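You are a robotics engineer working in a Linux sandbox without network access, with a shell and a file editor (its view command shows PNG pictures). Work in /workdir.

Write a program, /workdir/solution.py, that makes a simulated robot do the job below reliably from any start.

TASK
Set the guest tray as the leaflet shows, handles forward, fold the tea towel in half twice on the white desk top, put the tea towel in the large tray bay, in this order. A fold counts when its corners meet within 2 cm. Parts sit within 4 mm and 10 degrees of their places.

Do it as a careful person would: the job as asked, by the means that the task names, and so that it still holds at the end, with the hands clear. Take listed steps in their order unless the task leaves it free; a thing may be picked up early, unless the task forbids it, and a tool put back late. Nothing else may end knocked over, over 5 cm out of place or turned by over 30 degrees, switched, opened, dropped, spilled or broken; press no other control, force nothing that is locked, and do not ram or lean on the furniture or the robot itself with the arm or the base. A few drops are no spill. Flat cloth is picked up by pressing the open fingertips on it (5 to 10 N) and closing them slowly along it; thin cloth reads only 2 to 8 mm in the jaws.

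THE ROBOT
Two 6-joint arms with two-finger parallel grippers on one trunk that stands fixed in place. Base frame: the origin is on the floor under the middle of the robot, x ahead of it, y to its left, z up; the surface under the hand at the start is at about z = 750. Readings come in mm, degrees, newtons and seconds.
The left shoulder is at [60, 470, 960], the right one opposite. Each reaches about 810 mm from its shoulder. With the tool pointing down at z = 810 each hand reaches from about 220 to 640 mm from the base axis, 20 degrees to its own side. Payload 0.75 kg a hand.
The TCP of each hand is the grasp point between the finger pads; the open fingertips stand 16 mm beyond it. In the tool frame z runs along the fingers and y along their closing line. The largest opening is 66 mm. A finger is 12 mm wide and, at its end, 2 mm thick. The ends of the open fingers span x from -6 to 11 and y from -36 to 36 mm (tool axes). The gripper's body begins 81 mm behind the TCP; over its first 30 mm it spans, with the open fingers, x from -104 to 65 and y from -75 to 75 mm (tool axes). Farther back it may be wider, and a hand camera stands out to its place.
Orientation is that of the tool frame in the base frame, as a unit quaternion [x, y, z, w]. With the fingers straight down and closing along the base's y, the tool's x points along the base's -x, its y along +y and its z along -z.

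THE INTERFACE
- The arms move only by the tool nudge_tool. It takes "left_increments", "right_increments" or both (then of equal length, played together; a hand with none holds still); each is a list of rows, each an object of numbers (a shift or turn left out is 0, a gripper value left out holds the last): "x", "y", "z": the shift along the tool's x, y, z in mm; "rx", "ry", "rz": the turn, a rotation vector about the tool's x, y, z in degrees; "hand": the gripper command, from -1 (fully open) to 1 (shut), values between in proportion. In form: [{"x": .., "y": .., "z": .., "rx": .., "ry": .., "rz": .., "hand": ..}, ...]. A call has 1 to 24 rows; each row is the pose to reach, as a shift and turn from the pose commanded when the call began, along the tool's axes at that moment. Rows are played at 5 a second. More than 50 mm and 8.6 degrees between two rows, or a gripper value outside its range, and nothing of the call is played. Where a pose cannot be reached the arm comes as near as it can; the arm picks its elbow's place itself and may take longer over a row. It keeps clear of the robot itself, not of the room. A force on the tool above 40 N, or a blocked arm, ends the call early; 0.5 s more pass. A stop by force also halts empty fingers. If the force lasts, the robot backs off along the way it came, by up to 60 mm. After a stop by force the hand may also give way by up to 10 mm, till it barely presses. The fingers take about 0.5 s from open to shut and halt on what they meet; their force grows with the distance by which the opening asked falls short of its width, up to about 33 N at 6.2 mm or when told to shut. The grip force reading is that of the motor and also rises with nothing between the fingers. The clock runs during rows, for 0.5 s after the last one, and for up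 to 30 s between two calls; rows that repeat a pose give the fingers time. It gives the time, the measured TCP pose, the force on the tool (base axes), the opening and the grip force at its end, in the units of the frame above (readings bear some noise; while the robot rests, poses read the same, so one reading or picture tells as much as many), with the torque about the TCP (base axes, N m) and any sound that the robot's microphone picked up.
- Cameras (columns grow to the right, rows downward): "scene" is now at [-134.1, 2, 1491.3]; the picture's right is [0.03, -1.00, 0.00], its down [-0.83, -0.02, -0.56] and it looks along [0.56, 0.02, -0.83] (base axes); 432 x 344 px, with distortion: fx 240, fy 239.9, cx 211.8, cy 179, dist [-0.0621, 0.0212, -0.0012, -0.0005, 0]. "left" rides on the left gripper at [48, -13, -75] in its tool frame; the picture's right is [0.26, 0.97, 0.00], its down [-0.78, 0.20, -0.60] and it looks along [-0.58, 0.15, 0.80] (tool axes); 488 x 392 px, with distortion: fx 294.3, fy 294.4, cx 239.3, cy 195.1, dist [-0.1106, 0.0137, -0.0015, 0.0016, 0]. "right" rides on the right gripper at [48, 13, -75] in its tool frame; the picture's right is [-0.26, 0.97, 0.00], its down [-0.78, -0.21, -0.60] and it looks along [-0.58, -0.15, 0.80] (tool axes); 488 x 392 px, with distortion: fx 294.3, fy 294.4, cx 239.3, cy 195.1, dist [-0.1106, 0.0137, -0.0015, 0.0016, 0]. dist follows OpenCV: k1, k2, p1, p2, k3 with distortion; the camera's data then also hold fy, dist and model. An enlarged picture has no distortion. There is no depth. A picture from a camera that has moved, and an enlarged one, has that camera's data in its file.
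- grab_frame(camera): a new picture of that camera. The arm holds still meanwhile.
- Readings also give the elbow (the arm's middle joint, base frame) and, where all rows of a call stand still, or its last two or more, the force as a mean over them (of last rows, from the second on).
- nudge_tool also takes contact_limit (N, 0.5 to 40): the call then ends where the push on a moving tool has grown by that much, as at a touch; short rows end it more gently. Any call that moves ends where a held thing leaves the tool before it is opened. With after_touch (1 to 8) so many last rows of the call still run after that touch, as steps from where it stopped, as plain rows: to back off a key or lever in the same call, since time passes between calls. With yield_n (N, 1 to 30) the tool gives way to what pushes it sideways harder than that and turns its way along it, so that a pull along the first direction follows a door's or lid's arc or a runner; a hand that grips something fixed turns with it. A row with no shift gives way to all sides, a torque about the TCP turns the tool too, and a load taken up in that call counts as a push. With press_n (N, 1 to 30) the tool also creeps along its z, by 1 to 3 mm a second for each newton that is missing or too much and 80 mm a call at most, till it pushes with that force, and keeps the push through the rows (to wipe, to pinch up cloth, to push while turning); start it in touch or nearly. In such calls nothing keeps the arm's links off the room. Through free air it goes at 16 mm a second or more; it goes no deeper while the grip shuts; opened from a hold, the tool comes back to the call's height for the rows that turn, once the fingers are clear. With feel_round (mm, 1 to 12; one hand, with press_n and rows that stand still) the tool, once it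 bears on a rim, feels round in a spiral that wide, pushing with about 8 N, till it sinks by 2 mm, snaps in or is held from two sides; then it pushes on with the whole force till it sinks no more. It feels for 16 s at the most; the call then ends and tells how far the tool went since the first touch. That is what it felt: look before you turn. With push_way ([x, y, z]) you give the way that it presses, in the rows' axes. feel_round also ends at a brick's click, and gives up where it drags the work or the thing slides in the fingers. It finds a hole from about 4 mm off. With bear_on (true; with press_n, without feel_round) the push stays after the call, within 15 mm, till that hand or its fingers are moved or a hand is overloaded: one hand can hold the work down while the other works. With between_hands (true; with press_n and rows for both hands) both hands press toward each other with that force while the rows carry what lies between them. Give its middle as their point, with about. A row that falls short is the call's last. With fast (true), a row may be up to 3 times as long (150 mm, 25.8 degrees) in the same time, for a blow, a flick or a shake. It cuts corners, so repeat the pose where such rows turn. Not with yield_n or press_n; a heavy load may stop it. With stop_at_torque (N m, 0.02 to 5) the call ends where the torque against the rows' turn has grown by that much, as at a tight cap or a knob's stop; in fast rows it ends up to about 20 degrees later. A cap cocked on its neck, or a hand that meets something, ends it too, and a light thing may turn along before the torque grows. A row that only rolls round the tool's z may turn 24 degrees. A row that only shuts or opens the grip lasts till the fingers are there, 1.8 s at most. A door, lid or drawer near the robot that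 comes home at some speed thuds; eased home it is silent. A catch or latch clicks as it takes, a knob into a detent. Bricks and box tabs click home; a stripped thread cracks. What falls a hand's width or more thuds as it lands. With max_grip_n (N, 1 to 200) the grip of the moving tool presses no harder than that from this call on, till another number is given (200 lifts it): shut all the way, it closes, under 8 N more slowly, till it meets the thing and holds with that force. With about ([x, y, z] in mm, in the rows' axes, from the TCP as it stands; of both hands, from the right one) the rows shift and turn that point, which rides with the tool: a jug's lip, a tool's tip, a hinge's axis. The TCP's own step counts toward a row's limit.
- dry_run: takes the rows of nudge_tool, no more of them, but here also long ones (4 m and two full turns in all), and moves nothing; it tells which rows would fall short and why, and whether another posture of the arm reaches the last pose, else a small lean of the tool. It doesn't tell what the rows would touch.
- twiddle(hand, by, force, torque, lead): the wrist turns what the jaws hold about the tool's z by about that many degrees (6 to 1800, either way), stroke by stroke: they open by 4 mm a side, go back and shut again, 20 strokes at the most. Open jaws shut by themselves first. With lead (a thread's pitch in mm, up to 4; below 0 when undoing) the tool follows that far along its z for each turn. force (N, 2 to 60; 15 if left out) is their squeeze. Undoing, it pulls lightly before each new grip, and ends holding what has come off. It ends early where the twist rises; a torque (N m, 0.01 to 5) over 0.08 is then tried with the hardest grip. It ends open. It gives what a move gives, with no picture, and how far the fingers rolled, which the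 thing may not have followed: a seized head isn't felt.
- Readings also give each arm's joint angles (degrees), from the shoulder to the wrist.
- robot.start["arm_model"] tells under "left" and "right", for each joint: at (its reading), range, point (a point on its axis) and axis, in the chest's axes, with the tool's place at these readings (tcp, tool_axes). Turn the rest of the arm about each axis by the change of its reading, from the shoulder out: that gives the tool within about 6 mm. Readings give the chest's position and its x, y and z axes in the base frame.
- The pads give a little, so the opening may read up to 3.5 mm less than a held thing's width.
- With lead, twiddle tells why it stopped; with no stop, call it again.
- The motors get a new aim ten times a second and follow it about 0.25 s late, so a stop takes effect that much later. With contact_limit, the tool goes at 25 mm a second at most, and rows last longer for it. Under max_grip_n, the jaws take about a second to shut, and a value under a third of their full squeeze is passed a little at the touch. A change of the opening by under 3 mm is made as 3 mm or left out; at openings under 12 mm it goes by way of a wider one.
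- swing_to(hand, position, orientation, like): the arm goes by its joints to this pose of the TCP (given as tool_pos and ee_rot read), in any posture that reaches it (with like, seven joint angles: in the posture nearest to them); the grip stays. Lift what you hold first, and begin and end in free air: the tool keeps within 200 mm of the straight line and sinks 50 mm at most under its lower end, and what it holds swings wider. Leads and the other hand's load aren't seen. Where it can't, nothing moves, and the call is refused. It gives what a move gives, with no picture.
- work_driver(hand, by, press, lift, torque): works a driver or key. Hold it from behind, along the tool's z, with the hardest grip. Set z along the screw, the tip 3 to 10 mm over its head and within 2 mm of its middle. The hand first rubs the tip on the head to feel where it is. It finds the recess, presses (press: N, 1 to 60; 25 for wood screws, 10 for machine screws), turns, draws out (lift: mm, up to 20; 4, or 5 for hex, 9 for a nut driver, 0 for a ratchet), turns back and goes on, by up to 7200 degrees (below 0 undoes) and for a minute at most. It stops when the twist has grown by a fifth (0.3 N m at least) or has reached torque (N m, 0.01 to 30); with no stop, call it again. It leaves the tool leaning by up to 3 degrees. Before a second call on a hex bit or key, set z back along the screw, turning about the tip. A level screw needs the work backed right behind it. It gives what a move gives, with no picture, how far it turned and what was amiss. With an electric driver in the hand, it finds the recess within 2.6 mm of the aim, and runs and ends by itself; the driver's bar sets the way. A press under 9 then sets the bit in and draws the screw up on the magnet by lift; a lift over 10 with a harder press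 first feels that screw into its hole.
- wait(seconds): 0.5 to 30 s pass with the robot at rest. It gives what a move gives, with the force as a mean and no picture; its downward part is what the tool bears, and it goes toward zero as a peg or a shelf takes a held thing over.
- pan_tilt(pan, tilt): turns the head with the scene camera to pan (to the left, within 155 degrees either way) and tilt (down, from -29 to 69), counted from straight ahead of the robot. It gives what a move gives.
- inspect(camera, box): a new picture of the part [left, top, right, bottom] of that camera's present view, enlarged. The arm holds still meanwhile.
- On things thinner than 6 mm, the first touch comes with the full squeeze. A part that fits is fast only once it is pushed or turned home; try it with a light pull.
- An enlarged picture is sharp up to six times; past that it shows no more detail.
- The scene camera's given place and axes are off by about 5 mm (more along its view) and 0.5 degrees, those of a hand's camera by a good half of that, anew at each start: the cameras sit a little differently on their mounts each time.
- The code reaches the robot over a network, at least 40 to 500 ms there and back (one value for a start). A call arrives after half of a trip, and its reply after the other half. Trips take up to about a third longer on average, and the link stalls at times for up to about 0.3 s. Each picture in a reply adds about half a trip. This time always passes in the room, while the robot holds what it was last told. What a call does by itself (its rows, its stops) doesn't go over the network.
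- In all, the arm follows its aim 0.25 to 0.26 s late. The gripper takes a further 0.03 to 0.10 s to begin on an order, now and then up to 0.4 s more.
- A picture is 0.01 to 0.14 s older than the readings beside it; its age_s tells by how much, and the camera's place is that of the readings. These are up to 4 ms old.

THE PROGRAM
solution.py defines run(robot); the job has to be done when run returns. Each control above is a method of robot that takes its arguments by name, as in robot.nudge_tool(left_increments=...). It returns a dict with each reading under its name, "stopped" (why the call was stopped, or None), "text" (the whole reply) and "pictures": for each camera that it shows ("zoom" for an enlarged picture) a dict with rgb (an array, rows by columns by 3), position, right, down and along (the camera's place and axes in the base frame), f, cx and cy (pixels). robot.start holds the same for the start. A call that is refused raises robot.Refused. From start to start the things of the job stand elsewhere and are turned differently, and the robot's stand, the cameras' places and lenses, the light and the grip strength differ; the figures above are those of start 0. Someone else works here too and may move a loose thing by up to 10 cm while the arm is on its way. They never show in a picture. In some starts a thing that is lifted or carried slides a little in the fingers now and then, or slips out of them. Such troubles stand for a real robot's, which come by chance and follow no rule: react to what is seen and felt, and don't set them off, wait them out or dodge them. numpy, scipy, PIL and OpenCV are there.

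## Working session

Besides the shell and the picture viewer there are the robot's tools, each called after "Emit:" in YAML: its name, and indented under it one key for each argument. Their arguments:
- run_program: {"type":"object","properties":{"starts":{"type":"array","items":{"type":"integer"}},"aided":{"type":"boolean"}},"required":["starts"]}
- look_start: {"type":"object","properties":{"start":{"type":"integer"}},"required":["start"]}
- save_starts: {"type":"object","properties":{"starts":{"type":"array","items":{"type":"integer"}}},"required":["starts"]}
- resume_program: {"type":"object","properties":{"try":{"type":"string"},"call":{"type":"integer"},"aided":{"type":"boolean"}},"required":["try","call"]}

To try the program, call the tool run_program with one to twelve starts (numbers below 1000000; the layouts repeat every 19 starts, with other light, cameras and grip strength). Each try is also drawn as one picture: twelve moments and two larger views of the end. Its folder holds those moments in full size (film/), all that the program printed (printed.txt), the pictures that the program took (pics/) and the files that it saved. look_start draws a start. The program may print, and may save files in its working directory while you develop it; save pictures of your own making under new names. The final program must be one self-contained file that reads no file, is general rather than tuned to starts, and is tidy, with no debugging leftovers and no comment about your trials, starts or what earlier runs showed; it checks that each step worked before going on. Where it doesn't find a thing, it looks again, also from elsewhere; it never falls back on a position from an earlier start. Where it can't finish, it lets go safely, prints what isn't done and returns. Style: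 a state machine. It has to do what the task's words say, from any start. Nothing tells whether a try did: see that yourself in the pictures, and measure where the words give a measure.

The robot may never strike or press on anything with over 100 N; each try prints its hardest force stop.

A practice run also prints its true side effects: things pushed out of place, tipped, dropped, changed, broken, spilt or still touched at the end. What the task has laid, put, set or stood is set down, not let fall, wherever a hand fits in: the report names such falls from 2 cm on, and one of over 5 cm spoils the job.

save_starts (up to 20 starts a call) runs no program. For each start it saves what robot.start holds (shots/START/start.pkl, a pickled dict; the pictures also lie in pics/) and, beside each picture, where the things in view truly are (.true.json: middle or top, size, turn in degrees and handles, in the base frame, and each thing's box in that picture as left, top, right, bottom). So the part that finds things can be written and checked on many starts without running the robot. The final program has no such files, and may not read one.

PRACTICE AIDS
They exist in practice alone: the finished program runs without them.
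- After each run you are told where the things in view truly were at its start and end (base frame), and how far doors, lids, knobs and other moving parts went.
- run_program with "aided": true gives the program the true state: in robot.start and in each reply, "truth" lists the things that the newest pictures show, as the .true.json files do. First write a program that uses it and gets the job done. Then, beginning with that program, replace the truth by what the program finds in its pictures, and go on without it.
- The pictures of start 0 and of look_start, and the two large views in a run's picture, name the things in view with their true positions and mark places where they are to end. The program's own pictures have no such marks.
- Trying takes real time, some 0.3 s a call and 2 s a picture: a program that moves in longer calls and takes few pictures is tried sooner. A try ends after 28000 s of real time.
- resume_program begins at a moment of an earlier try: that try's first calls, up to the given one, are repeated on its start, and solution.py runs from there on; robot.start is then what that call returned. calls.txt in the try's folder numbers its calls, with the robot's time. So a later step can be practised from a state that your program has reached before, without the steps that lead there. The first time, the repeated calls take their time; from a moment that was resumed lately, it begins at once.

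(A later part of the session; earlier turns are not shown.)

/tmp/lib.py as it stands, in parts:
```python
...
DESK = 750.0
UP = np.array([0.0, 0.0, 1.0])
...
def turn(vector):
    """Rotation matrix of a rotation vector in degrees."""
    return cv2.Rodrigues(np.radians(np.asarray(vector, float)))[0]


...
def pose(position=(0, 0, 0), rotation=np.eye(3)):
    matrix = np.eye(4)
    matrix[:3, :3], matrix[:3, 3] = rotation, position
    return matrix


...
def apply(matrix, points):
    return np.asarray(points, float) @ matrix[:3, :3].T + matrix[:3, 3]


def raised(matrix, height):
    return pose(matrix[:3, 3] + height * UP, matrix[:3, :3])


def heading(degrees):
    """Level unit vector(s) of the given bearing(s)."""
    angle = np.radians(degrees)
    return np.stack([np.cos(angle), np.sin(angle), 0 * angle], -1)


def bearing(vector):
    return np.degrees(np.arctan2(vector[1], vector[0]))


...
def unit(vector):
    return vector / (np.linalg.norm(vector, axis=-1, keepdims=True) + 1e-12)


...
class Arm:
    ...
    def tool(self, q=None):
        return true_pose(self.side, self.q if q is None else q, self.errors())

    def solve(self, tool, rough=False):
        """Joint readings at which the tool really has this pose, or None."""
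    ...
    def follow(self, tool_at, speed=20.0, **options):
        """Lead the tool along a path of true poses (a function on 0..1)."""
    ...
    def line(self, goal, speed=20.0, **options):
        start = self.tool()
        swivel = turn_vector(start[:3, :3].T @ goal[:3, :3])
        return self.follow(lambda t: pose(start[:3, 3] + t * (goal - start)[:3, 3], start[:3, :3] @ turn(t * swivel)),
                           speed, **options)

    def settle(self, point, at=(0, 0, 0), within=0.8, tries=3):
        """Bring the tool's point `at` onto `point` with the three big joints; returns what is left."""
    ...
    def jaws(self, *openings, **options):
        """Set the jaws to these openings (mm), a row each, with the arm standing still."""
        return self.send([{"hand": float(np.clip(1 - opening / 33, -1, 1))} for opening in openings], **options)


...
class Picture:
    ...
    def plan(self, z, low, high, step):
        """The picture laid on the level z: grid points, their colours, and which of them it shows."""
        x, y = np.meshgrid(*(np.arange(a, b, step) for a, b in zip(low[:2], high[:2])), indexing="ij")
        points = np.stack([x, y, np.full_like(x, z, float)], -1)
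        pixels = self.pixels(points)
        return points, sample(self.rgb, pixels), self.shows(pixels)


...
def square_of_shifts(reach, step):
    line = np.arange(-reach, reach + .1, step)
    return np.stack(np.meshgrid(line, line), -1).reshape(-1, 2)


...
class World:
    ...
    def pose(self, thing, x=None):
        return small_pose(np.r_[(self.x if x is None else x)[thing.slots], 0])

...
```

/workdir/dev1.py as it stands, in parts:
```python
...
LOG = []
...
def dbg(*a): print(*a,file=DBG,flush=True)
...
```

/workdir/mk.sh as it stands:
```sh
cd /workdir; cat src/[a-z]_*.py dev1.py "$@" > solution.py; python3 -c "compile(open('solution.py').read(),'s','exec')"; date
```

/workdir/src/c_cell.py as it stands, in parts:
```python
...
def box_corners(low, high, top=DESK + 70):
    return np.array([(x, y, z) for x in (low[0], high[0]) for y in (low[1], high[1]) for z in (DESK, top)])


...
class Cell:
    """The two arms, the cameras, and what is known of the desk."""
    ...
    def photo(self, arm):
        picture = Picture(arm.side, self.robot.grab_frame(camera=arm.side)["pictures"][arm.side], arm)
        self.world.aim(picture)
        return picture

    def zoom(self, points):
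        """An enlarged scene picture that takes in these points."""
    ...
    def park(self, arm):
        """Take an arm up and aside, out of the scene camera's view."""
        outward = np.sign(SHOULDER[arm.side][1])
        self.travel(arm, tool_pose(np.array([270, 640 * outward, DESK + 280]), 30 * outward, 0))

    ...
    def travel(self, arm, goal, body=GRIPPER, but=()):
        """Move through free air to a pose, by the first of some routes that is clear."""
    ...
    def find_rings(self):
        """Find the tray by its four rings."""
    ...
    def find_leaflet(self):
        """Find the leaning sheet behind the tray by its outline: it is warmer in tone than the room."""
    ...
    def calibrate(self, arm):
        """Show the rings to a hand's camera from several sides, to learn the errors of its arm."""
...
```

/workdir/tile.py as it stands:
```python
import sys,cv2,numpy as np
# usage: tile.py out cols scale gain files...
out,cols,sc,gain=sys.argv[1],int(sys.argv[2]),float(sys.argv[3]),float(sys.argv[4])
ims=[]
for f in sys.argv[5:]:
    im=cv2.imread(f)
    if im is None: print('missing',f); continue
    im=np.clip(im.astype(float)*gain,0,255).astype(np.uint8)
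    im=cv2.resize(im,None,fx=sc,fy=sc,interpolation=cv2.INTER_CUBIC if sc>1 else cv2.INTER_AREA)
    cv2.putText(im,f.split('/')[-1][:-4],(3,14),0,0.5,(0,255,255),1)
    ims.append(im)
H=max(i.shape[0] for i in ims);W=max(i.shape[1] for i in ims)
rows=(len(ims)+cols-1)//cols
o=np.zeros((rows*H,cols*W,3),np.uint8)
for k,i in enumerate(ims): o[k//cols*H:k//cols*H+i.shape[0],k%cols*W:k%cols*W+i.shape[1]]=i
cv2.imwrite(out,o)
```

View /workdir/v/t1.png

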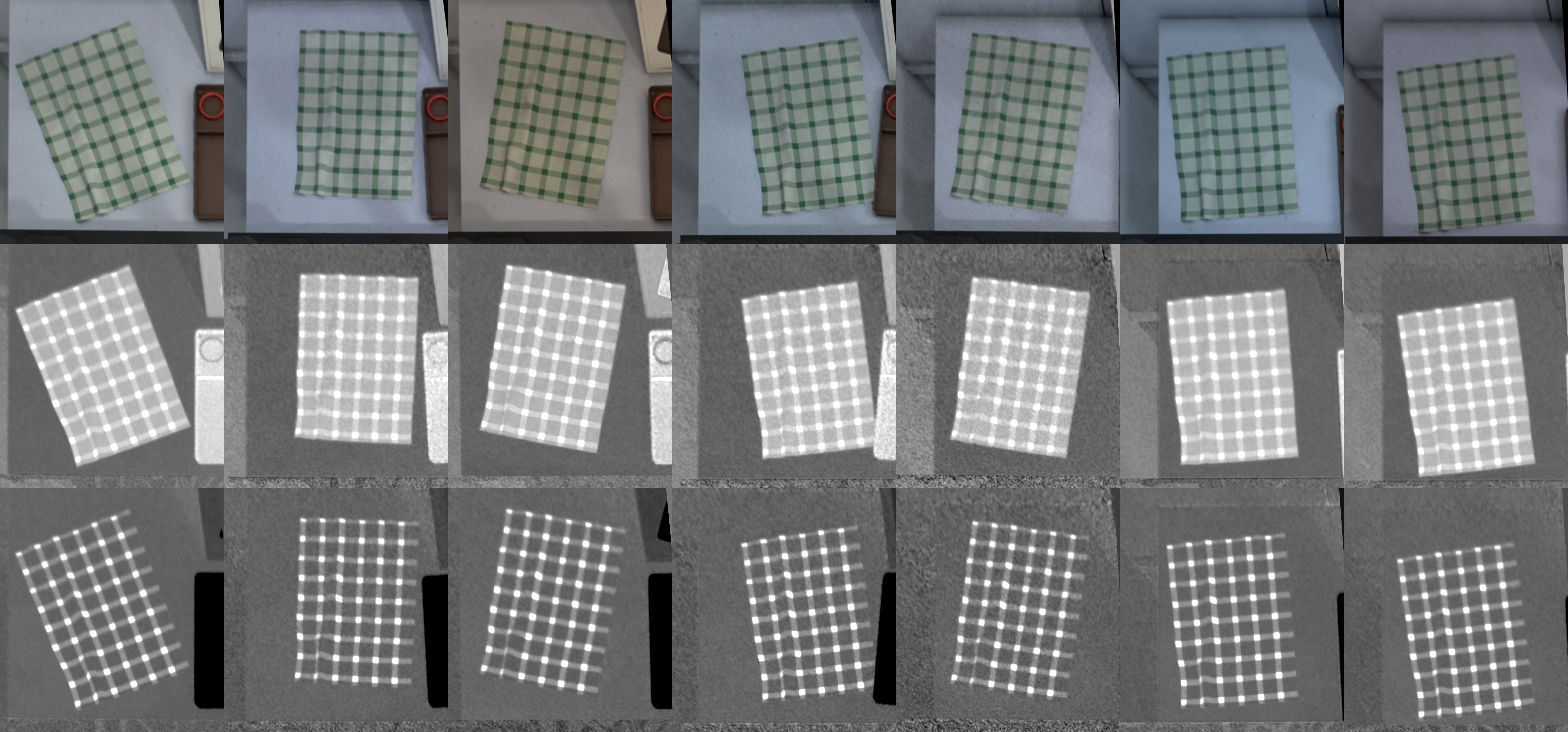

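```bash
cd /workdir && sed -i 's/tool_pose(np.array(\[270, 640 \* outward, DESK + 280\]), 30 \* outward, 0)/tool_pose(np.array([300, 540 * outward, DESK + 260]), 10 * outward, 0)/' src/c_cell.py && cat > cl.py <<'E'
import os
NUMBER=int(os.getcwd().split('start')[-1]) if 'start' in os.getcwd() else 0
def towel(robot,tag=''):
    for t in robot.truth:
        if t['name']=='tea towel':
            c=np.array(t['own_corners'],float); dbg('  towel',tag,len(LOG)-1,c.astype(int).tolist(),t['lies_open'],t['top_z'],'near',(c[1]-c[0])[:2],'far',(c[2]-c[3])[:2]); return c
def snap(C,tag=''):
    C.pic=C.zoom(box_corners((220,150),(760,630),760)); return towel(C.robot,tag)
def away(C,tag=''):
    L=C.arms['left']; L.line(raised(L.tool(),30)); C.park(L); return snap(C,tag)
def tips_at(p,yaw,lean,toward=None):
    toward=yaw if toward is None else toward
    R=turn(-lean*heading(toward+90))@turn([0,0,yaw])@turn([0,180,0]); at=np.array((2.7+np.clip(-R[2,0]*46,-4.5,4.8),0,16))
    return pose(p-R@at,R),at
def least_lean(L,p,yaw,toward=None,elbow=34,l=0):
    while l<60:
        q=L.solve(tips_at(p,yaw,l,toward)[0])
        if q is not None and q[2]>elbow: break
        l+=1
    return l
def pushway(L):
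    t=L.tool(); J=np.array([apply(L.tool(L.q+.1*s),(0,0,16))-apply(t,(0,0,16)) for s in np.eye(6)])/.1
    give=J.T@(np.array([.15,.15,.125,.5,.5,.5])*J[:,2]); return (t[:3,:3].T@-unit(give)).tolist()
def pinch(C,g,yaw,w=24,N=7,z=DESK+1,toward=None):
    L=C.arms['left']; g=np.array([g[0],g[1],z]); lean=least_lean(L,g,yaw,toward); T,at=tips_at(g,yaw,lean,toward)
    C.travel(L,raised(T,40)); L.jaws(w,w); L.line(raised(T,8)); L.line(raised(T,1.5),6); L.settle(g+UP*1.5,at,1.5,1)
    def st(tag): t=L.tool(); dbg('   ',tag,len(LOG)-1,'lean',lean,'tips',apply(t,at)-g,'roll',round(np.degrees(t[2,1]),2),'F',L.force,'open',L.opening,C.robot.clock)
    st('over'); L.jaws(*[w]*8,press_n=N,push_way=pushway(L)); st('pressed')
    L.jaws(*np.linspace(w,0,int(w/4)+1),0,0,press_n=N,push_way=pushway(L)); st('closed'); C.photo(L); L.last_way*=0
    return [g,yaw,lean,toward]
def lead(C,held,path,yaw1,lean1=None,speed=14):
    L=C.arms['left']; g,yaw0,lean0,toward=held; lean1=least_lean(L,path(1),yaw1,toward) if lean1 is None else lean1
    def at(t):
        p=path(t); y=yaw0+t*(yaw1-yaw0); return tips_at(p,y,least_lean(L,p,y,toward,26,lean0+t*(lean1-lean0)),toward)[0]
    r=L.follow(at,speed); held[:3]=path(1),yaw1,lean1; dbg('    led',path(1),r,'open',L.opening,'F',L.force)
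def straight(C,held,goal,yaw,speed=10):
    g=held[0]; lead(C,held,lambda t:g+t*(goal-g),yaw,speed=speed)
def spline(points):
    from scipy.interpolate import PchipInterpolator
    points=np.array(points); d=np.r_[0,np.cumsum(np.linalg.norm(np.diff(points,axis=0),axis=1))]; f=PchipInterpolator(d/d[-1],points); return lambda t:f(t)
def setup(robot):
    C=Cell(robot); L,R=C.arms['left'],C.arms['right']; W=C.world
    C.park(L); C.find_rings(); C.find_leaflet(); C.calibrate(L); C.park(L); return C
def wedge(C,near,reach=25):
    pts,rgb,sh=C.pic.plan(752,near-reach-60,near+reach+60,1.5); f=np.log((rgb[...,1]+3)/(rgb[...,2]+3)); lo=np.percentile(f[sh],15)
    f=np.clip((f-lo-.075)/.03,-1,1)*sh; sq=square_of_shifts(54,1.5).reshape(73,73,2)[...,::-1]; best=(-1,)
    for b in range(0,360,4):
        a1,a2=sq@heading(b-45)[:2],sq@heading(b+45)[:2]; m=np.minimum(a1,a2); k=np.clip(m/1.5,-1,1)*(abs(m)<9)*(np.maximum(a1,a2)<45); k=np.where(k>0,k/k[k>0].sum(),k/-k[k<0].sum())/2
        r=cv2.filter2D(f.astype(np.float32),-1,k)*(np.linalg.norm((pts-near)[...,:2],axis=-1)<reach)
        if r.max()>best[0]: best=r.max(),pts.reshape(-1,3)[r.argmax()],b
    dbg('    wedge',best); return best[1:]
FLAT=np.array([1,1,0.])
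E
cat > e7.py <<'E'
def main(robot):
    k=(NUMBER-13)//19-1; C=setup(robot); L=C.arms['left']; c=snap(C,'begin')
    held_len,H,bow,peak,rel,f2=[(16,100,0,.5,0,0),(16,130,60,.5,1,1),(20,120,40,.5,1,2),(12,100,40,.7,1,3),(16,150,80,.6,2,0),(20,80,50,.6,2,1)][k]
    dbg('VARIANT',held_len,H,bow,peak,rel,f2)
    def let_go(held,out,z):
        L.jaws(9,9) if rel else L.jaws(12,24,24)
        C.photo(L)
        if rel==1: straight(C,held,held[0]+30*out,held[1],6)
        if rel==2: straight(C,held,held[0]+8*UP-15*out,held[1],6); L.jaws(0,0); straight(C,held,held[0]-8*UP-5*out,held[1],6); straight(C,held,held[0]+50*out,held[1],6)
        L.line(raised(L.tool(),30),8); C.photo(L)
    def corner(i,j):
        far=1 if i==2 else -1
        p,b=wedge(C,snap(C)[i]); along=heading(b+45*far); across=heading(b-45*far)
        held=pinch(C,p+9*along+(held_len-12)*across,bearing(across)-90)
        def target():
            c=snap(C,'target'); u=unit((c[3]-c[0])*FLAT); v=np.cross(UP,u); return c[j]*FLAT-9*far*u-(held_len-5)*v+UP*(DESK+5),u,v
        t,u,v=target(); g=held[0]; inward=-far*u*bow
        path=spline([g,g+(t-g)*.12*peak+UP*H*.3+inward*.2,g+(t-g)*peak+UP*H+inward,t-30*v+UP*50+inward*.25])
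        lead(C,held,path,bearing(u),least_lean(L,t,bearing(u))); C.photo(L)
        t,u,v=target(); straight(C,held,t-8*v+UP*20,bearing(u))
        t,u,v=target(); straight(C,held,t,bearing(u),6); C.photo(L); target()
        let_go(held,v,5); return away(C,'AFTER')
    corner(2,3); c=corner(1,0)
    N,F=(c[0]+c[1])/2*FLAT,(c[2]+c[3])/2*FLAT; u=unit(F-N); v=np.cross(UP,u); yaw=bearing(u)
    def ends():
        c=snap(C,'target'); return (c[0]+c[1])/2*FLAT,(c[2]+c[3])/2*FLAT
    H2=170 if k<4 else 120
    if f2 in(0,2):
        side=-72*v if f2==0 else -25*v; held=pinch(C,F-14*u+side,yaw,30,z=DESK+3); out=-u; j=0; back=14
    else:
        w=24 if f2==1 else 50; side=-72*v; held=pinch(C,N+(8 if f2==1 else 30)*u+side,yaw+90,w,z=DESK+3,toward=yaw); out=u; j=1; back=12 if f2==1 else 25
    g=held[0]; t=ends()[j]+side-back*out+UP*(DESK+8)
    lead(C,held,spline([g,g+(t-g)*.06+UP*H2*.25,g+(t-g)*.5+UP*H2]),held[1]); C.photo(L); snap(C)
    lead(C,held,spline([held[0],g+(t-g)*.75+UP*H2*.7,t-40*out+UP*55]),held[1]); C.photo(L)
    t=ends()[j]+side-back*out+UP*(DESK+8); straight(C,held,t,held[1]); C.photo(L); snap(C)
    L.jaws(12,12,12)
    straight(C,held,held[0]+30*out,held[1],6); L.line(raised(L.tool(),30),8); C.photo(L); c=away(C,'AFTER2'); dbg('spread',c[:,:2]-c[:,:2].mean(0))
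E
sh mk.sh cl.py e7.py
```

```text
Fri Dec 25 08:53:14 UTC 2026
```

Emit:
run_program:
  starts: [32,51,70,89,108,127]
  aided: true

```text
start 32: the program ran to its end; ended at 169 s after 94 calls; force stops 0; side effects: none; picture: runs/010_start32/film.png
truly, at the start (base frame, mm): guest tray middle [413.0, 27.0, 760.0], turned -92.0 degrees; red cup holder middle [458.0, -195.0, 776.0], turned -180.0 degrees; small white cup middle [294.0, -300.0, 786.0], turned -90.0 degrees; yellow cup holder middle [294.0, -195.0, 776.0], turned -180.0 degrees; small white cup middle [324.0, -408.0, 780.0], turned -148.0 degrees; green cup holder middle [540.0, -195.0, 776.0], turned -180.0 degrees; small white cup middle [458.0, -300.0, 786.0], turned -90.0 degrees; blue cup holder middle [376.0, -195.0, 776.0], turned -180.0 degrees; small white cup middle [636.0, -386.0, 780.0], turned -70.0 degrees; tea towel middle [498.0, 432.0, 751.0], its own corners [[302.0, 592.0, 752.0], [281.0, 298.0, 751.0], [697.0, 272.0, 754.0], [713.0, 568.0, 752.0]], 99% lying open; white desk top top [507.0, 35.0, 750.0], turned -90.0 degrees; large tray bay top [359.0, 30.0, 755.0], turned -92.0 degrees; cup board middle [414.0, -250.0, 753.0], turned -90.0 degrees; tray leaflet middle [699.0, -60.0, 883.0], turned -90.0 degrees
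truly, at the end (base frame, mm): guest tray middle [413.0, 27.0, 760.0], turned -92.0 degrees; red cup holder middle [458.0, -195.0, 776.0], turned -180.0 degrees; small white cup middle [294.0, -300.0, 786.0], turned -90.0 degrees; yellow cup holder middle [294.0, -195.0, 776.0], turned -180.0 degrees; small white cup middle [324.0, -408.0, 780.0], turned -148.0 degrees; green cup holder middle [540.0, -195.0, 776.0], turned -180.0 degrees; small white cup middle [458.0, -300.0, 786.0], turned -90.0 degrees; blue cup holder middle [376.0, -195.0, 776.0], turned -180.0 degrees; small white cup middle [636.0, -386.0, 780.0], turned -70.0 degrees; tea towel middle [426.0, 451.0, 756.0], its own corners [[315.0, 567.0, 752.0], [344.0, 391.0, 756.0], [398.0, 440.0, 760.0], [481.0, 402.0, 768.0]], 32% lying open; white desk top top [507.0, 35.0, 750.0], turned -90.0 degrees; large tray bay top [359.0, 30.0, 755.0], turned -92.0 degrees; cup board middle [414.0, -250.0, 753.0], turned -90.0 degrees; tray leaflet middle [699.0, -60.0, 883.0], turned -90.0 degrees
real 457 cpu 5

start 51: the program crashed; ended at 93 s after 60 calls; force stops 0; side effects: none; picture: runs/010_start51/film.png
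truly, at the start (base frame, mm): guest tray middle [413.0, 27.0, 760.0], turned -92.0 degrees; red cup holder middle [458.0, -195.0, 776.0], turned -180.0 degrees; small white cup middle [294.0, -300.0, 786.0], turned -90.0 degrees; yellow cup holder middle [294.0, -195.0, 776.0], turned -180.0 degrees; small white cup middle [324.0, -408.0, 780.0], turned -148.0 degrees; green cup holder middle [540.0, -195.0, 776.0], turned -180.0 degrees; small white cup middle [458.0, -300.0, 786.0], turned -90.0 degrees; blue cup holder middle [376.0, -195.0, 776.0], turned -180.0 degrees; small white cup middle [636.0, -386.0, 780.0], turned -70.0 degrees; tea towel middle [498.0, 432.0, 751.0], its own corners [[302.0, 592.0, 752.0], [281.0, 298.0, 751.0], [697.0, 272.0, 754.0], [713.0, 568.0, 752.0]], 99% lying open; white desk top top [507.0, 35.0, 750.0], turned -90.0 degrees; large tray bay top [359.0, 30.0, 755.0], turned -92.0 degrees; cup board middle [414.0, -250.0, 753.0], turned -90.0 degrees; tray leaflet middle [699.0, -60.0, 883.0], turned -90.0 degrees
truly, at the end (base frame, mm): guest tray middle [413.0, 27.0, 760.0], turned -92.0 degrees; red cup holder middle [458.0, -195.0, 776.0], turned -180.0 degrees; small white cup middle [294.0, -300.0, 786.0], turned -90.0 degrees; yellow cup holder middle [294.0, -195.0, 776.0], turned -180.0 degrees; small white cup middle [324.0, -408.0, 780.0], turned -148.0 degrees; green cup holder middle [540.0, -195.0, 776.0], turned -180.0 degrees; small white cup middle [458.0, -300.0, 786.0], turned -90.0 degrees; blue cup holder middle [376.0, -195.0, 776.0], turned -180.0 degrees; small white cup middle [636.0, -386.0, 780.0], turned -70.0 degrees; tea towel middle [532.0, 496.0, 753.0], its own corners [[328.0, 592.0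, 752.0], [322.0, 447.0, 751.0], [692.0, 594.0, 765.0], [744.0, 603.0, 752.0]], 61% lying open; white desk top top [507.0, 35.0, 750.0], turned -90.0 degrees; large tray bay top [359.0, 30.0, 755.0], turned -92.0 degrees; cup board middle [414.0, -250.0, 753.0], turned -90.0 degrees; tray leaflet middle [699.0, -60.0, 883.0], turned -90.0 degrees
real 253 cpu 4
Traceback (most recent call last):
  File "solution.py", line 835, in run
    try: main(Rec(robot))
         ~~~~^^^^^^^^^^^^
  File "solution.py", line 912, in main
    corner(2,3); c=corner(1,0)
                   ~~~~~~^^^^^
  File "solution.py", line 909, in corner
    t,u,v=target(); straight(C,held,t-8*v+UP*20,bearing(u))
                    ~~~~~~~~^^^^^^^^^^^^^^^^^^^^^^^^^^^^^^^
  File "solution.py", line 874, in straight
    g=held[0]; lead(C,held,lambda t:g+t*(goal-g),yaw,speed=speed)
               ~~~~^^^^^^^^^^^^^^^^^^^^^^^^^^^^^^^^^^^^^^^^^^^^^^
  File "solution.py", line 872, in lead
    r=L.follow(at,speed); held[:3]=path(1),yaw1,lean1; dbg('    led',path(1),r,'open',L.opening,'F',L.force)
  File "solution.py", line 223, in follow
    return self.play(self.paced(joints_at, speed), **options)
           ~~~~~~~~~^^^^^^^^^^^^^^^^^^^^^^^^^^^^^^^^^^^^^^^^^
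  File "solution.py", line 192, in play
    stopped = self.send(rows, **options)
  File "solution.py", line 175, in send
    reply = self.robot.nudge_tool(**{self.side + "_increments": rows}, **options)
  File "solution.py", line 819, in f
    r = getattr(s.r, n)(**k); LOG.append((n, k, r))
Refused: row 1 steps farther than a row can; nothing moved

start 70: the program ran to its end; ended at 191 s after 96 calls; force stops 0; side effects: none; picture: runs/010_start70/film.png
truly, at the start (base frame, mm): guest tray middle [413.0, 27.0, 760.0], turned -92.0 degrees; red cup holder middle [458.0, -195.0, 776.0], turned 180.0 degrees; small white cup middle [294.0, -300.0, 786.0], turned -90.0 degrees; yellow cup holder middle [294.0, -195.0, 776.0], turned 180.0 degrees; small white cup middle [324.0, -408.0, 780.0], turned -148.0 degrees; green cup holder middle [540.0, -195.0, 776.0], turned 180.0 degrees; small white cup middle [458.0, -300.0, 786.0], turned -90.0 degrees; blue cup holder middle [376.0, -195.0, 776.0], turned 180.0 degrees; small white cup middle [636.0, -386.0, 780.0], turned -70.0 degrees; tea towel middle [498.0, 432.0, 751.0], its own corners [[302.0, 592.0, 752.0], [281.0, 298.0, 751.0], [697.0, 271.0, 754.0], [713.0, 568.0, 752.0]], 99% lying open; white desk top top [507.0, 34.0, 750.0], turned -90.0 degrees; large tray bay top [359.0, 29.0, 755.0], turned -92.0 degrees; cup board middle [414.0, -250.0, 753.0], turned -90.0 degrees
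truly, at the end (base frame, mm): guest tray middle [413.0, 27.0, 760.0], turned -92.0 degrees; red cup holder middle [458.0, -195.0, 776.0], turned 180.0 degrees; small white cup middle [294.0, -300.0, 786.0], turned -90.0 degrees; yellow cup holder middle [294.0, -195.0, 776.0], turned 180.0 degrees; small white cup middle [324.0, -408.0, 780.0], turned -148.0 degrees; green cup holder middle [540.0, -195.0, 776.0], turned 180.0 degrees; small white cup middle [458.0, -300.0, 786.0], turned -90.0 degrees; blue cup holder middle [376.0, -195.0, 776.0], turned 180.0 degrees; small white cup middle [636.0, -386.0, 780.0], turned -70.0 degrees; tea towel middle [408.0, 566.0, 751.0], its own corners [[301.0, 636.0, 752.0], [291.0, 604.0, 752.0], [287.0, 615.0, 775.0], [487.0, 634.0, 651.0]], 33% lying open; white desk top top [507.0, 34.0, 750.0], turned -90.0 degrees; large tray bay top [359.0, 29.0, 755.0], turned -92.0 degrees; cup board middle [414.0, -250.0, 753.0], turned -90.0 degrees
real 503 cpu 5

start 89: the program ran to its end; ended at 145 s after 95 calls; force stops 0; side effects: none; picture: runs/010_start89/film.png
truly, at the start (base frame, mm): guest tray middle [413.0, 27.0, 760.0], turned -92.0 degrees; red cup holder middle [458.0, -195.0, 776.0], turned 180.0 degrees; small white cup middle [294.0, -300.0, 786.0], turned -90.0 degrees; yellow cup holder middle [294.0, -195.0, 776.0], turned 180.0 degrees; small white cup middle [324.0, -408.0, 780.0], turned -148.0 degrees; green cup holder middle [540.0, -195.0, 776.0], turned 180.0 degrees; small white cup middle [458.0, -300.0, 786.0], turned -90.0 degrees; blue cup holder middle [376.0, -195.0, 776.0], turned 180.0 degrees; small white cup middle [636.0, -386.0, 780.0], turned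 -70.0 degrees; tea towel middle [498.0, 432.0, 751.0], its own corners [[302.0, 592.0, 752.0], [281.0, 298.0, 751.0], [697.0, 271.0, 754.0], [713.0, 568.0, 752.0]], 99% lying open; white desk top top [507.0, 34.0, 750.0], turned -90.0 degrees; large tray bay top [359.0, 29.0, 755.0], turned -92.0 degrees; cup board middle [414.0, -250.0, 753.0], turned -90.0 degrees; tray leaflet middle [699.0, -60.0, 883.0], turned -90.0 degrees
truly, at the end (base frame, mm): guest tray middle [413.0, 27.0, 760.0], turned -92.0 degrees; red cup holder middle [458.0, -195.0, 776.0], turned 180.0 degrees; small white cup middle [294.0, -300.0, 786.0], turned -90.0 degrees; yellow cup holder middle [294.0, -195.0, 776.0], turned 180.0 degrees; small white cup middle [324.0, -408.0, 780.0], turned -148.0 degrees; green cup holder middle [540.0, -195.0, 776.0], turned 180.0 degrees; small white cup middle [458.0, -300.0, 786.0], turned -90.0 degrees; blue cup holder middle [376.0, -195.0, 776.0], turned 180.0 degrees; small white cup middle [636.0, -386.0, 780.0], turned -70.0 degrees; tea towel middle [572.0, 482.0, 757.0], its own corners [[578.0, 523.0, 762.0], [662.0, 519.0, 770.0], [644.0, 467.0, 752.0], [696.0, 582.0, 752.0]], 31% lying open; white desk top top [507.0, 34.0, 750.0], turned -90.0 degrees; large tray bay top [359.0, 29.0, 755.0], turned -92.0 degrees; cup board middle [414.0, -250.0, 753.0], turned -90.0 degrees; tray leaflet middle [699.0, -60.0, 883.0], turned -90.0 degrees
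real 395 cpu 5

start 108: the program ran to its end; ended at 173 s after 106 calls; force stops 0; side effects: none; picture: runs/010_start108/film.png
truly, at the start (base frame, mm): guest tray middle [413.0, 27.0, 760.0], turned -92.0 degrees; red cup holder middle [458.0, -195.0, 776.0], turned 180.0 degrees; small white cup middle [294.0, -300.0, 786.0], turned -90.0 degrees; yellow cup holder middle [294.0, -195.0, 776.0], turned 180.0 degrees; small white cup middle [324.0, -408.0, 780.0], turned -148.0 degrees; green cup holder middle [540.0, -195.0, 776.0], turned 180.0 degrees; small white cup middle [458.0, -300.0, 786.0], turned -90.0 degrees; blue cup holder middle [376.0, -195.0, 776.0], turned 180.0 degrees; small white cup middle [636.0, -386.0, 780.0], turned -70.0 degrees; tea towel middle [498.0, 432.0, 751.0], its own corners [[302.0, 592.0, 752.0], [281.0, 298.0, 751.0], [697.0, 271.0, 754.0], [713.0, 568.0, 752.0]], 99% lying open; white desk top top [507.0, 34.0, 750.0], turned -90.0 degrees; large tray bay top [359.0, 29.0, 755.0], turned -92.0 degrees; cup board middle [414.0, -250.0, 753.0], turned -90.0 degrees
truly, at the end (base frame, mm): guest tray middle [413.0, 27.0, 760.0], turned -92.0 degrees; red cup holder middle [458.0, -195.0, 776.0], turned 180.0 degrees; small white cup middle [294.0, -300.0, 786.0], turned -90.0 degrees; yellow cup holder middle [294.0, -195.0, 776.0], turned 180.0 degrees; small white cup middle [324.0, -408.0, 780.0], turned -148.0 degrees; green cup holder middle [540.0, -195.0, 776.0], turned 180.0 degrees; small white cup middle [458.0, -300.0, 786.0], turned -90.0 degrees; blue cup holder middle [376.0, -195.0, 776.0], turned 180.0 degrees; small white cup middle [636.0, -386.0, 780.0], turned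 -70.0 degrees; tea towel middle [327.0, 584.0, 764.0], its own corners [[326.0, 575.0, 751.0], [330.0, 529.0, 770.0], [285.0, 560.0, 752.0], [238.0, 581.0, 752.0]], 19% lying open; white desk top top [507.0, 34.0, 750.0], turned -90.0 degrees; large tray bay top [359.0, 29.0, 755.0], turned -92.0 degrees; cup board middle [414.0, -250.0, 753.0], turned -90.0 degrees
real 676 cpu 5

start 127: the program ran to its end; ended at 193 s after 104 calls; force stops 0; side effects: towel on the floor; picture: runs/010_start127/film.png
truly, at the start (base frame, mm): guest tray middle [413.0, 27.0, 760.0], turned -92.0 degrees; red cup holder middle [458.0, -195.0, 776.0], turned 180.0 degrees; small white cup middle [294.0, -300.0, 786.0], turned -90.0 degrees; yellow cup holder middle [294.0, -195.0, 776.0], turned 180.0 degrees; small white cup middle [324.0, -408.0, 780.0], turned -148.0 degrees; green cup holder middle [540.0, -195.0, 776.0], turned 180.0 degrees; small white cup middle [458.0, -300.0, 786.0], turned -90.0 degrees; blue cup holder middle [376.0, -195.0, 776.0], turned 180.0 degrees; small white cup middle [636.0, -386.0, 780.0], turned -70.0 degrees; tea towel middle [498.0, 432.0, 751.0], its own corners [[302.0, 592.0, 752.0], [281.0, 298.0, 751.0], [697.0, 271.0, 754.0], [713.0, 568.0, 752.0]], 99% lying open; white desk top top [507.0, 34.0, 750.0], turned -90.0 degrees; large tray bay top [359.0, 29.0, 755.0], turned -92.0 degrees; cup board middle [414.0, -250.0, 753.0], turned -90.0 degrees; tray leaflet middle [699.0, -60.0, 883.0], turned -90.0 degrees
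truly, at the end (base frame, mm): guest tray middle [413.0, 27.0, 760.0], turned -92.0 degrees; red cup holder middle [458.0, -195.0, 776.0], turned 180.0 degrees; small white cup middle [294.0, -300.0, 786.0], turned -90.0 degrees; yellow cup holder middle [294.0, -195.0, 776.0], turned 180.0 degrees; small white cup middle [324.0, -408.0, 780.0], turned -148.0 degrees; green cup holder middle [540.0, -195.0, 776.0], turned 180.0 degrees; small white cup middle [458.0, -300.0, 786.0], turned -90.0 degrees; blue cup holder middle [376.0, -195.0, 776.0], turned 180.0 degrees; small white cup middle [636.0, -386.0, 780.0], turned -70.0 degrees; tea towel middle [189.0, 675.0, 11.0], its own corners [[172.0, 804.0, 24.0], [157.0, 699.0, 6.0], [61.0, 590.0, 18.0], [253.0, 741.0, 3.0]], 33% lying open; white desk top top [507.0, 34.0, 750.0], turned -90.0 degrees; large tray bay top [359.0, 29.0, 755.0], turned -92.0 degrees; cup board middle [414.0, -250.0, 753.0], turned -90.0 degrees; tray leaflet middle [699.0, -60.0, 883.0], turned -90.0 degrees
real 687 cpu 5
```

```bash
cd /workdir && cat > show.sh <<'E'
grep -v -e learn -e ' over ' -e ' pressed ' $1/dbg.txt | sed -e 's/, 75[0-4]\]/]/g' -e 's/  */ /g' -e 's/None//' -e 's/F \[.*\] open/open/' -e 's/F \[.*//' | cut -c1-${2:-150}
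E
for s in 32 70 108; do echo == $s; sh show.sh runs/010_start$s; done
```

```text
== 32
 towel begin 20 [[302, 592], [281, 298], [697, 272], [713, 568]] 0.99 762.0 near [ -21. -294.] far [ -16. -296.]
VARIANT 16 100 0 0.5 0 0
 towel 21 [[302, 592], [281, 298], [697, 272], [713, 568]] 0.99 762.0 near [ -21. -294.] far [ -16. -296.]
 wedge (np.float32(0.962984), array([711. , 275.5, 752. ]), 132)
 closed 28 lean 25 tips [-2.4 3.3 2.8] roll -0.27 open 1.3 59.2
 towel target 30 [[303, 592], [282, 296], [689, 279], [717, 563]] 0.99 759.0 near [ -21. -296.] far [ -28. -284.]
 led [705.2 522.7 805. ]  open 1.3 
 towel target 33 [[304, 579], [297, 396], [683, 520, 783], [717, 598]] 0.69 785.0 near [ -7. -183.] far [-34. -78.]
 led [708.9 578.6 775. ]  open 1.3 
 towel target 35 [[313, 572], [328, 398], [699, 573, 775], [721, 644]] 0.67 777.0 near [ 15. -174.] far [-22. -71.]
 led [714. 631.6 755. ]  open 1.3 
 towel target 38 [[325, 567], [365, 399], [706, 627, 755], [719, 652, 693]] 0.64 771.0 near [ 40. -168.] far [-13. -25.]
 towel AFTER 45 [[325, 567], [364, 399], [708, 629, 758], [719, 651, 694]] 0.65 769.0 near [ 39. -168.] far [-11. -22.]
 towel 46 [[325, 567], [364, 399], [708, 629, 758], [719, 651, 694]] 0.65 769.0 near [ 39. -168.] far [-11. -22.]
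 wedge (np.float32(0.7119236), array([372. , 399.5, 752. ]), 356)
 closed 52 lean 0 tips [ 2.1 -1.7 2. ] roll 0.55 open 0.0 100.7
 towel target 54 [[319, 562], [373, 393], [701, 627, 757], [712, 653, 697]] 0.66 768.0 near [ 54. -169.] far [-11. -26.]
 led [337. 524.1 805. ]  open 0.0 
 towel target 57 [[319, 562], [366, 392, 756], [700, 626, 757], [712, 654, 697]] 0.66 767.0 near [ 47. -170.] far [-12. -28.]
 led [332.1 545.6 775. ]  open 0.0 
 towel target 59 [[319, 562], [366, 392, 756], [700, 626, 757], [712, 654, 697]] 0.66 767.0 near [ 47. -170.] far [-12. -28.]
 led [330.3 553.3 755. ]  open 0.0 
 towel target 62 [[319, 563], [366, 392, 756], [700, 626, 757], [712, 654, 697]] 0.66 767.0 near [ 47. -171.] far [-12. -28.]
 towel AFTER 69 [[318, 563], [366, 392, 756], [700, 626, 757], [712, 654, 697]] 0.66 767.0 near [ 48. -171.] far [-12. -28.]
 closed 76 lean 25 tips [0.1 2. 1.7] roll -0.35 open 3.5 142.5
 towel target 78 [[325, 564], [375, 393, 756], [716, 614, 758], [722, 654, 703]] 0.63 772.0 near [ 50. -171.] far [ -6. -40.]
 led [557.4 493.5 925.5]  open 2.9 
 towel 81 [[325, 564], [375, 393, 756], [558, 502, 857], [580, 492, 782]] 0.38 915.0 near [ 50. -171.] far [-22. 10.]
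 led [428.7 434.8 813. ]  open 2.9 
 towel target 84 [[325, 564], [375, 393, 756], [435, 445, 762], [520, 427, 768]] 0.32 821.0 near [ 50. -171.] far [-85. 18.]
 led [392.1 418.5 758. ]  open 2.9 
 towel 87 [[325, 568], [365, 395, 757], [419, 441, 763], [501, 416, 773]] 0.31 780.0 near [ 40. -173.] far [-82. 25.]
 led [364.7 406.2 758. ]  open 12.2 
 towel AFTER2 94 [[315, 567], [344, 391, 756], [398, 440, 760], [481, 402, 768]] 0.32 789.0 near [ 29. -176.] far [-83. 38.]
spread [[-69.5 117. ]
 [-40.5 -59. ]
 [ 13.5 -10. ]
 [ 96.5 -48. ]]
== 70
 towel begin 20 [[302, 592], [281, 298], [697, 271], [713, 568]] 0.99 762.0 near [ -21. -294.] far [ -16. -297.]
VARIANT 20 120 40 0.5 1 2
 towel 21 [[302, 592], [281, 298], [697, 271], [713, 568]] 0.99 762.0 near [ -21. -294.] far [ -16. -297.]
 wedge (np.float32(0.9544539), array([708., 267., 752.]), 132)
 closed 27 lean 25 tips [3.3 3.5 3.7] roll -0.51 open 2.1 64.5
 towel target 29 [[305, 591], [284, 294], [701, 285], [719, 562]] 0.99 760.0 near [ -21. -297.] far [ -18. -277.]
 led [696.9 518.4 805. ]  open 2.1 
 towel target 33 [[305, 590], [354, 305], [696, 522, 802], [719, 563]] 0.65 810.0 near [ 49. -285.] far [-23. -41.]
 led [708.5 540.6 775. ]  open 2.1 
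 towel target 35 [[305, 589], [368, 312], [703, 546, 772], [720, 569]] 0.63 781.0 near [ 63. -277.] far [-17. -23.]
 led [710.3 554.5 755. ]  open 2.1 
 towel target 38 [[307, 587], [379, 315], [707, 560], [722, 578]] 0.63 772.0 near [ 72. -272.] far [-15. -18.]
 led [711.7 584.4 755. ]  open 8.2 
 towel AFTER 46 [[306, 583], [398, 315], [707, 591, 758], [718, 605]] 0.63 772.0 near [ 92. -268.] far [-11. -14.]
 towel 47 [[306, 583], [398, 315], [707, 591, 758], [718, 605]] 0.63 772.0 near [ 92. -268.] far [-11. -14.]
 wedge (np.float32(0.95916194), array([404.5, 311. , 752. ]), 88)
 closed 53 lean 0 tips [1.3 0.5 0.8] roll -0.82 open 2.1 113.2
 towel target 55 [[303, 577], [394, 322], [706, 591, 758], [718, 605]] 0.62 772.0 near [ 91. -255.] far [-12. -14.]
 led [325. 533.4 805. ]  open 2.1 
 towel target 58 [[303, 588], [301, 537, 799], [699, 597, 764], [718, 603]] 0.52 805.0 near [ -2. -51.] far [-19. -6.]
 led [312.8 565.3 775. ]  open 2.1 
 towel target 60 [[303, 610], [296, 567, 775], [699, 591, 764], [718, 596]] 0.51 782.0 near [ -7. -43.] far [-19. -5.]
 led [311.5 594.7 755. ]  open 2.1 
 towel target 63 [[303, 637], [293, 597], [697, 583, 764], [716, 586]] 0.52 771.0 near [-10. -40.] far [-19. -3.]
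 led [312.5 624.7 755. ]  open 9.9 
 towel AFTER 71 [[303, 639], [294, 604, 762], [697, 583, 764], [716, 586]] 0.53 765.0 near [ -9. -35.] far [-19. -3.]
 closed 78 lean 15 tips [0.2 3.4 1.8] roll 0.39 open 2.1 160.2
 towel target 80 [[305, 636], [297, 601, 762], [697, 577, 763], [713, 583]] 0.51 765.0 near [ -8. -35.] far [-16. -6.]
 led [501.5 576.6 925.5]  open 2.1 
 towel 83 [[305, 636], [297, 601, 762], [500, 590, 899], [616, 650, 748]] 0.39 919.0 near [ -8. -35.] far [-116. -60.]
 led [352.5 588.7 813. ]  open 2.1 
 towel target 86 [[305, 636], [297, 601, 762], [357, 600, 804], [513, 639, 670]] 0.34 821.0 near [ -8. -35.] far [-156. -39.]
 led [312.7 592.3 758. ]  open 2.1 
 towel 89 [[302, 636], [292, 604], [316, 602, 769], [492, 632, 654]] 0.33 774.0 near [-10. -32.] far [-176. -30.]
 led [282.8 595. 758. ]  open 12.0 
 towel AFTER2 96 [[301, 636], [291, 604], [287, 615, 775], [487, 634, 651]] 0.33 780.0 near [-10. -32.] far [-200. -19.]
spread [[-40.5 13.8]
 [-50.5 -18.2]
 [-54.5 -7.2]
 [145.5 11.8]]
== 108
 towel begin 20 [[302, 592], [281, 298], [697, 271], [713, 568]] 0.99 762.0 near [ -21. -294.] far [ -16. -297.]
VARIANT 16 150 80 0.6 2 0
 towel 21 [[302, 592], [281, 298], [697, 271], [713, 568]] 0.99 762.0 near [ -21. -294.] far [ -16. -297.]
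 wedge (np.float32(0.9528327), array([709.5, 277.5, 752. ]), 136)
 closed 28 lean 26 tips [3. 0.6 3.2] roll -0.25 open 1.8 51.4
 towel target 30 [[309, 590], [285, 294], [700, 277], [723, 556]] 1.0 758.0 near [ -24. -296.] far [ -23. -279.]
 led [690.7 517.5 805. ]  open 1.8 
 towel target 34 [[312, 589], [284, 455], [688, 510, 803], [726, 561]] 0.62 812.0 near [ -28. -134.] far [-38. -51.]
 led [715.7 542.7 775. ]  open 1.8 
 towel target 36 [[328, 590], [308, 455], [712, 538, 770], [745, 582]] 0.61 778.0 near [ -20. -135.] far [-33. -44.]
 led [735.8 571.2 755. ]  open 1.8 
 towel target 39 [[348, 593], [335, 457], [735, 566], [764, 608]] 0.62 772.0 near [ -13. -136.] far [-29. -42.]
 led [735.5 556.2 763. ]  open 9.1 
 led [735.4 551.2 755. ]  open 2.7 
 led [736.4 601.2 755. ]  open 2.7 
 towel AFTER 50 [[346, 585], [343, 448], [289, 537, 999], [241, 627]] 0.34 999.0 near [ -3. -137.] far [ 48. -90.]
 towel 51 [[346, 585], [343, 448], [289, 537, 999], [241, 627]] 0.33 999.0 near [ -3. -137.] far [ 48. -90.]
 wedge (np.float32(0.79439086), array([346.5, 450. , 752. ]), 348)
 closed 57 lean 0 tips [2.2 0.4 1.6] roll 0.56 open 5.0 100.8
 towel target 59 [[345, 583], [341, 446], [409, 512, 780], [241, 625]] 0.36 780.0 near [ -4. -137.] far [ 168. -113.]
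 led [333.5 631.9 805. ]  open 1.8 
 towel target 63 [[340, 585], [285, 511], [275, 576], [227, 621]] 0.22 814.0 near [-55. -74.] far [ 48. -45.]
 led [337.2 605.8 775. ]  open 1.8 
 towel target 65 [[340, 585], [285, 511], [275, 576], [227, 621]] 0.22 797.0 near [-55. -74.] far [ 48. -45.]
 led [334.8 598.2 755. ]  open 1.8 
 towel target 68 [[340, 584], [286, 511], [275, 575], [228, 621]] 0.22 795.0 near [-54. -73.] far [ 47. -46.]
 led [339.3 612.5 763. ]  open 8.6 
 led [340.8 617.3 755. ]  open 2.2 
 led [325.7 569.6 755. ]  open 2.1 
 towel AFTER 80 [[299, 571], [284, 531, 829], [253, 560, 781], [212, 578]] 0.15 1005.0 near [-15. -40.] far [ 41. -18.]
 closed 87 lean 0 tips [1.3 4.1 2.1] roll -1.42 open 7.2 151.6
 towel target 89 [[297, 570], [278, 534, 768], [256, 557], [210, 582]] 0.18 790.0 near [-19. -36.] far [ 46. -25.]
 led [281. 629.4 875.5]  open 5.0 
 towel 92 [[290, 591], [294, 545, 802], [254, 567], [203, 577]] 0.15 897.0 near [ 4. -46.] far [ 51. -10.]
 led [256.9 636.6 813. ]  open 5.0 
 towel target 95 [[289, 593], [298, 549, 770], [254, 568], [203, 577]] 0.17 845.0 near [ 9. -44.] far [51. -9.]
 led [301.1 644. 758. ]  open 5.0 
 towel 98 [[301, 588], [311, 543, 772], [263, 569], [213, 584]] 0.17 792.0 near [ 10. -45.] far [ 50. -15.]
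 led [329.8 635.2 758. ]  open 12.2 
 towel AFTER2 106 [[326, 575], [330, 529, 770], [285, 560], [238, 581]] 0.19 801.0 near [ 4. -46.] far [ 47. -21.]
spread [[ 31.2 13.8]
 [ 35.2 -32.2]
 [ -9.8 -1.2]
 [-56.8 19.8]]
```

```bash
cd /workdir && sh show.sh runs/010_start89 | grep -v led; sh show.sh runs/010_start127 | grep -v led | head -18; P=runs/010_start70/pics; ls $P | grep png | tail -n +12 | tr '\n' ' '
```

```text
 towel begin 20 [[302, 592], [281, 298], [697, 271], [713, 568]] 0.99 762.0 near [ -21. -294.] far [ -16. -297.]
VARIANT 12 100 40 0.7 1 3
 towel 21 [[302, 592], [281, 298], [697, 271], [713, 568]] 0.99 762.0 near [ -21. -294.] far [ -16. -297.]
 wedge (np.float32(0.9605917), array([711. , 268.5, 752. ]), 132)
 closed 28 lean 26 tips [-0.1 3.5 3.1] roll -0.51 open 4.8 50.9
 towel target 30 [[309, 589], [287, 292], [691, 275, 755], [723, 554]] 0.99 760.0 near [ -22. -297.] far [ -32. -279.]
 towel target 33 [[309, 589], [287, 292], [659, 438], [723, 555]] 0.86 775.0 near [ -22. -297.] far [ -64. -117.]
 towel target 35 [[309, 589], [287, 292], [659, 438], [723, 555]] 0.86 775.0 near [ -22. -297.] far [ -64. -117.]
 towel target 38 [[309, 589], [287, 292], [659, 438], [723, 555]] 0.86 775.0 near [ -22. -297.] far [ -64. -117.]
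 towel AFTER 46 [[306, 587], [303, 289], [664, 461], [722, 583]] 0.85 775.0 near [ -3. -298.] far [ -58. -122.]
 towel 47 [[306, 587], [303, 289], [664, 461], [722, 583]] 0.85 775.0 near [ -3. -298.] far [ -58. -122.]
 wedge (np.float32(0.9670302), array([314., 288., 752.]), 48)
 closed 53 lean 0 tips [0.7 2. 0.9] roll -0.44 open 6.1 89.2
 towel target 55 [[302, 582], [304, 289], [662, 460], [720, 583]] 0.86 776.0 near [ 2. -293.] far [ -58. -123.]
 towel target 58 [[301, 588], [295, 548, 801], [662, 468], [717, 583]] 0.52 801.0 near [ -6. -40.] far [ -55. -115.]
 towel target 60 [[295, 600], [289, 572, 773], [653, 469], [712, 581]] 0.53 774.0 near [ -6. -28.] far [ -59. -112.]
 towel target 63 [[288, 614], [282, 594], [641, 470], [703, 581]] 0.53 774.0 near [ -6. -20.] far [ -62. -111.]
 towel AFTER 71 [[289, 616], [286, 596, 757], [641, 470], [703, 581]] 0.53 773.0 near [ -3. -20.] far [ -62. -111.]
 closed 77 lean 0 tips [-0.8 1.2 -0.8] roll -1.17 open 3.2 122.8
 towel target 79 [[267, 610], [268, 590], [618, 469], [683, 579]] 0.51 773.0 near [ 1. -20.] far [ -65. -110.]
 towel 82 [[420, 514, 864], [418, 545, 902], [612, 470], [677, 579]] 0.31 931.0 near [-2. 31.] far [ -65. -109.]
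 towel target 85 [[524, 496, 770], [534, 522, 802], [612, 470], [677, 579]] 0.3 828.0 near [10. 26.] far [ -65. -109.]
 towel 88 [[545, 519, 767], [573, 522, 770], [613, 469], [678, 579]] 0.3 786.0 near [28. 3.] far [ -65. -110.]
 towel AFTER2 95 [[578, 523, 762], [662, 519, 770], [644, 467], [696, 582]] 0.31 780.0 near [84. -4.] far [ -52. -115.]
spread [[-67. 0.2]
 [ 17. -3.8]
 [ -1. -55.8]
 [ 51. 59.2]]
 towel begin 20 [[302, 592], [281, 298], [697, 271], [713, 568]] 0.99 762.0 near [ -21. -294.] far [ -16. -297.]
VARIANT 20 80 50 0.6 2 1
 towel 21 [[302, 592], [281, 298], [697, 271], [713, 568]] 0.99 762.0 near [ -21. -294.] far [ -16. -297.]
 wedge (np.float32(0.9577453), array([711., 270., 752.]), 132)
 closed 28 lean 25 tips [5.4 4.2 3.3] roll -0.42 open 1.8 58.6
 towel target 30 [[306, 588], [288, 291], [704, 284], [721, 562]] 0.99 760.0 near [ -18. -297.] far [ -17. -278.]
 towel target 33 [[306, 587], [277, 441], [681, 525, 780], [721, 565]] 0.62 789.0 near [ -29. -146.] far [-40. -40.]
 towel target 35 [[319, 586], [302, 457], [706, 544, 772], [735, 590]] 0.61 781.0 near [ -17. -129.] far [-29. -46.]
 towel target 38 [[333, 587], [324, 456], [722, 574], [748, 612]] 0.61 772.0 near [ -9. -131.] far [-26. -38.]
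 towel AFTER 49 [[339, 583], [339, 452], [289, 539, 988], [226, 647, 744]] 0.34 997.0 near [ 0. -131.] far [ 63. -108.]
 towel 50 [[339, 583], [339, 452], [289, 539, 988], [226, 647, 744]] 0.34 997.0 near [ 0. -131.] far [ 63. -108.]
 wedge (np.float32(0.77630484), array([345.5, 449.5, 752. ]), 348)
 closed 57 lean 0 tips [3.9 1.4 4. ] roll 0.06 open 6.4 113.9
 towel target 59 [[339, 583], [339, 450], [351, 447], [226, 649]] 0.36 796.0 near [ 0. -133.] far [ 125. -202.]
 towel target 63 [[336, 594], [332, 511], [333, 636, 802], [231, 662, 725]] 0.21 823.0 near [ -4. -83.] far [102. -26.]
 towel target 65 [[336, 594], [333, 509], [332, 621, 773], [232, 662, 725]] 0.22 803.0 near [ -3. -85.] far [100. -41.]
 towel target 68 [[336, 594], [332, 510], [331, 615, 756], [232, 663, 726]] 0.22 794.0 near [ -4. -84.] far [ 99. -48.]
 towel AFTER 79 [[333, 575], [276, 550, 816], [286, 543, 986], [195, 590]] 0.11 1001.0 near [-57. -25.] far [ 91. -47.]
021_left.png 023_left.png 026_zoom.png 027_zoom.png 037_left.png 038_zoom.png 042_left.png 043_zoom.png 046_zoom.png 048_left.png 049_zoom.png 052_left.png 056_left.png 060_zoom.png 061_zoom.png 070_left.png 071_zoom.png 074_left.png 075_zoom.png 077_zoom.png 080_left.png 081_zoom.png 083_left.png 087_left.png 090_zoom.png 100_left.png 101_zoom.png 104_left.png 105_zoom.png 107_left.png 108_zoom.png 111_left.png 112_zoom.png 116_left.png 120_zoom.png 
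```

```bash
cd /workdir && P=runs/010_start70/pics; python3 tile.py v/t1.png 4 0.85 1.4 $P/043_zoom.png $P/042_left.png $P/048_left.png $P/052_left.png $P/060_zoom.png $P/075_zoom.png $P/074_left.png $P/080_left.png $P/090_zoom.png $P/087_left.png runs/010_start89/pics/$(ls runs/010_start89/pics | grep zoom.png | tail -6 | head -1) runs/010_start89/pics/$(ls runs/010_start89/pics | grep zoom.png | tail -2 | head -1)
```

```text
(no output)
```

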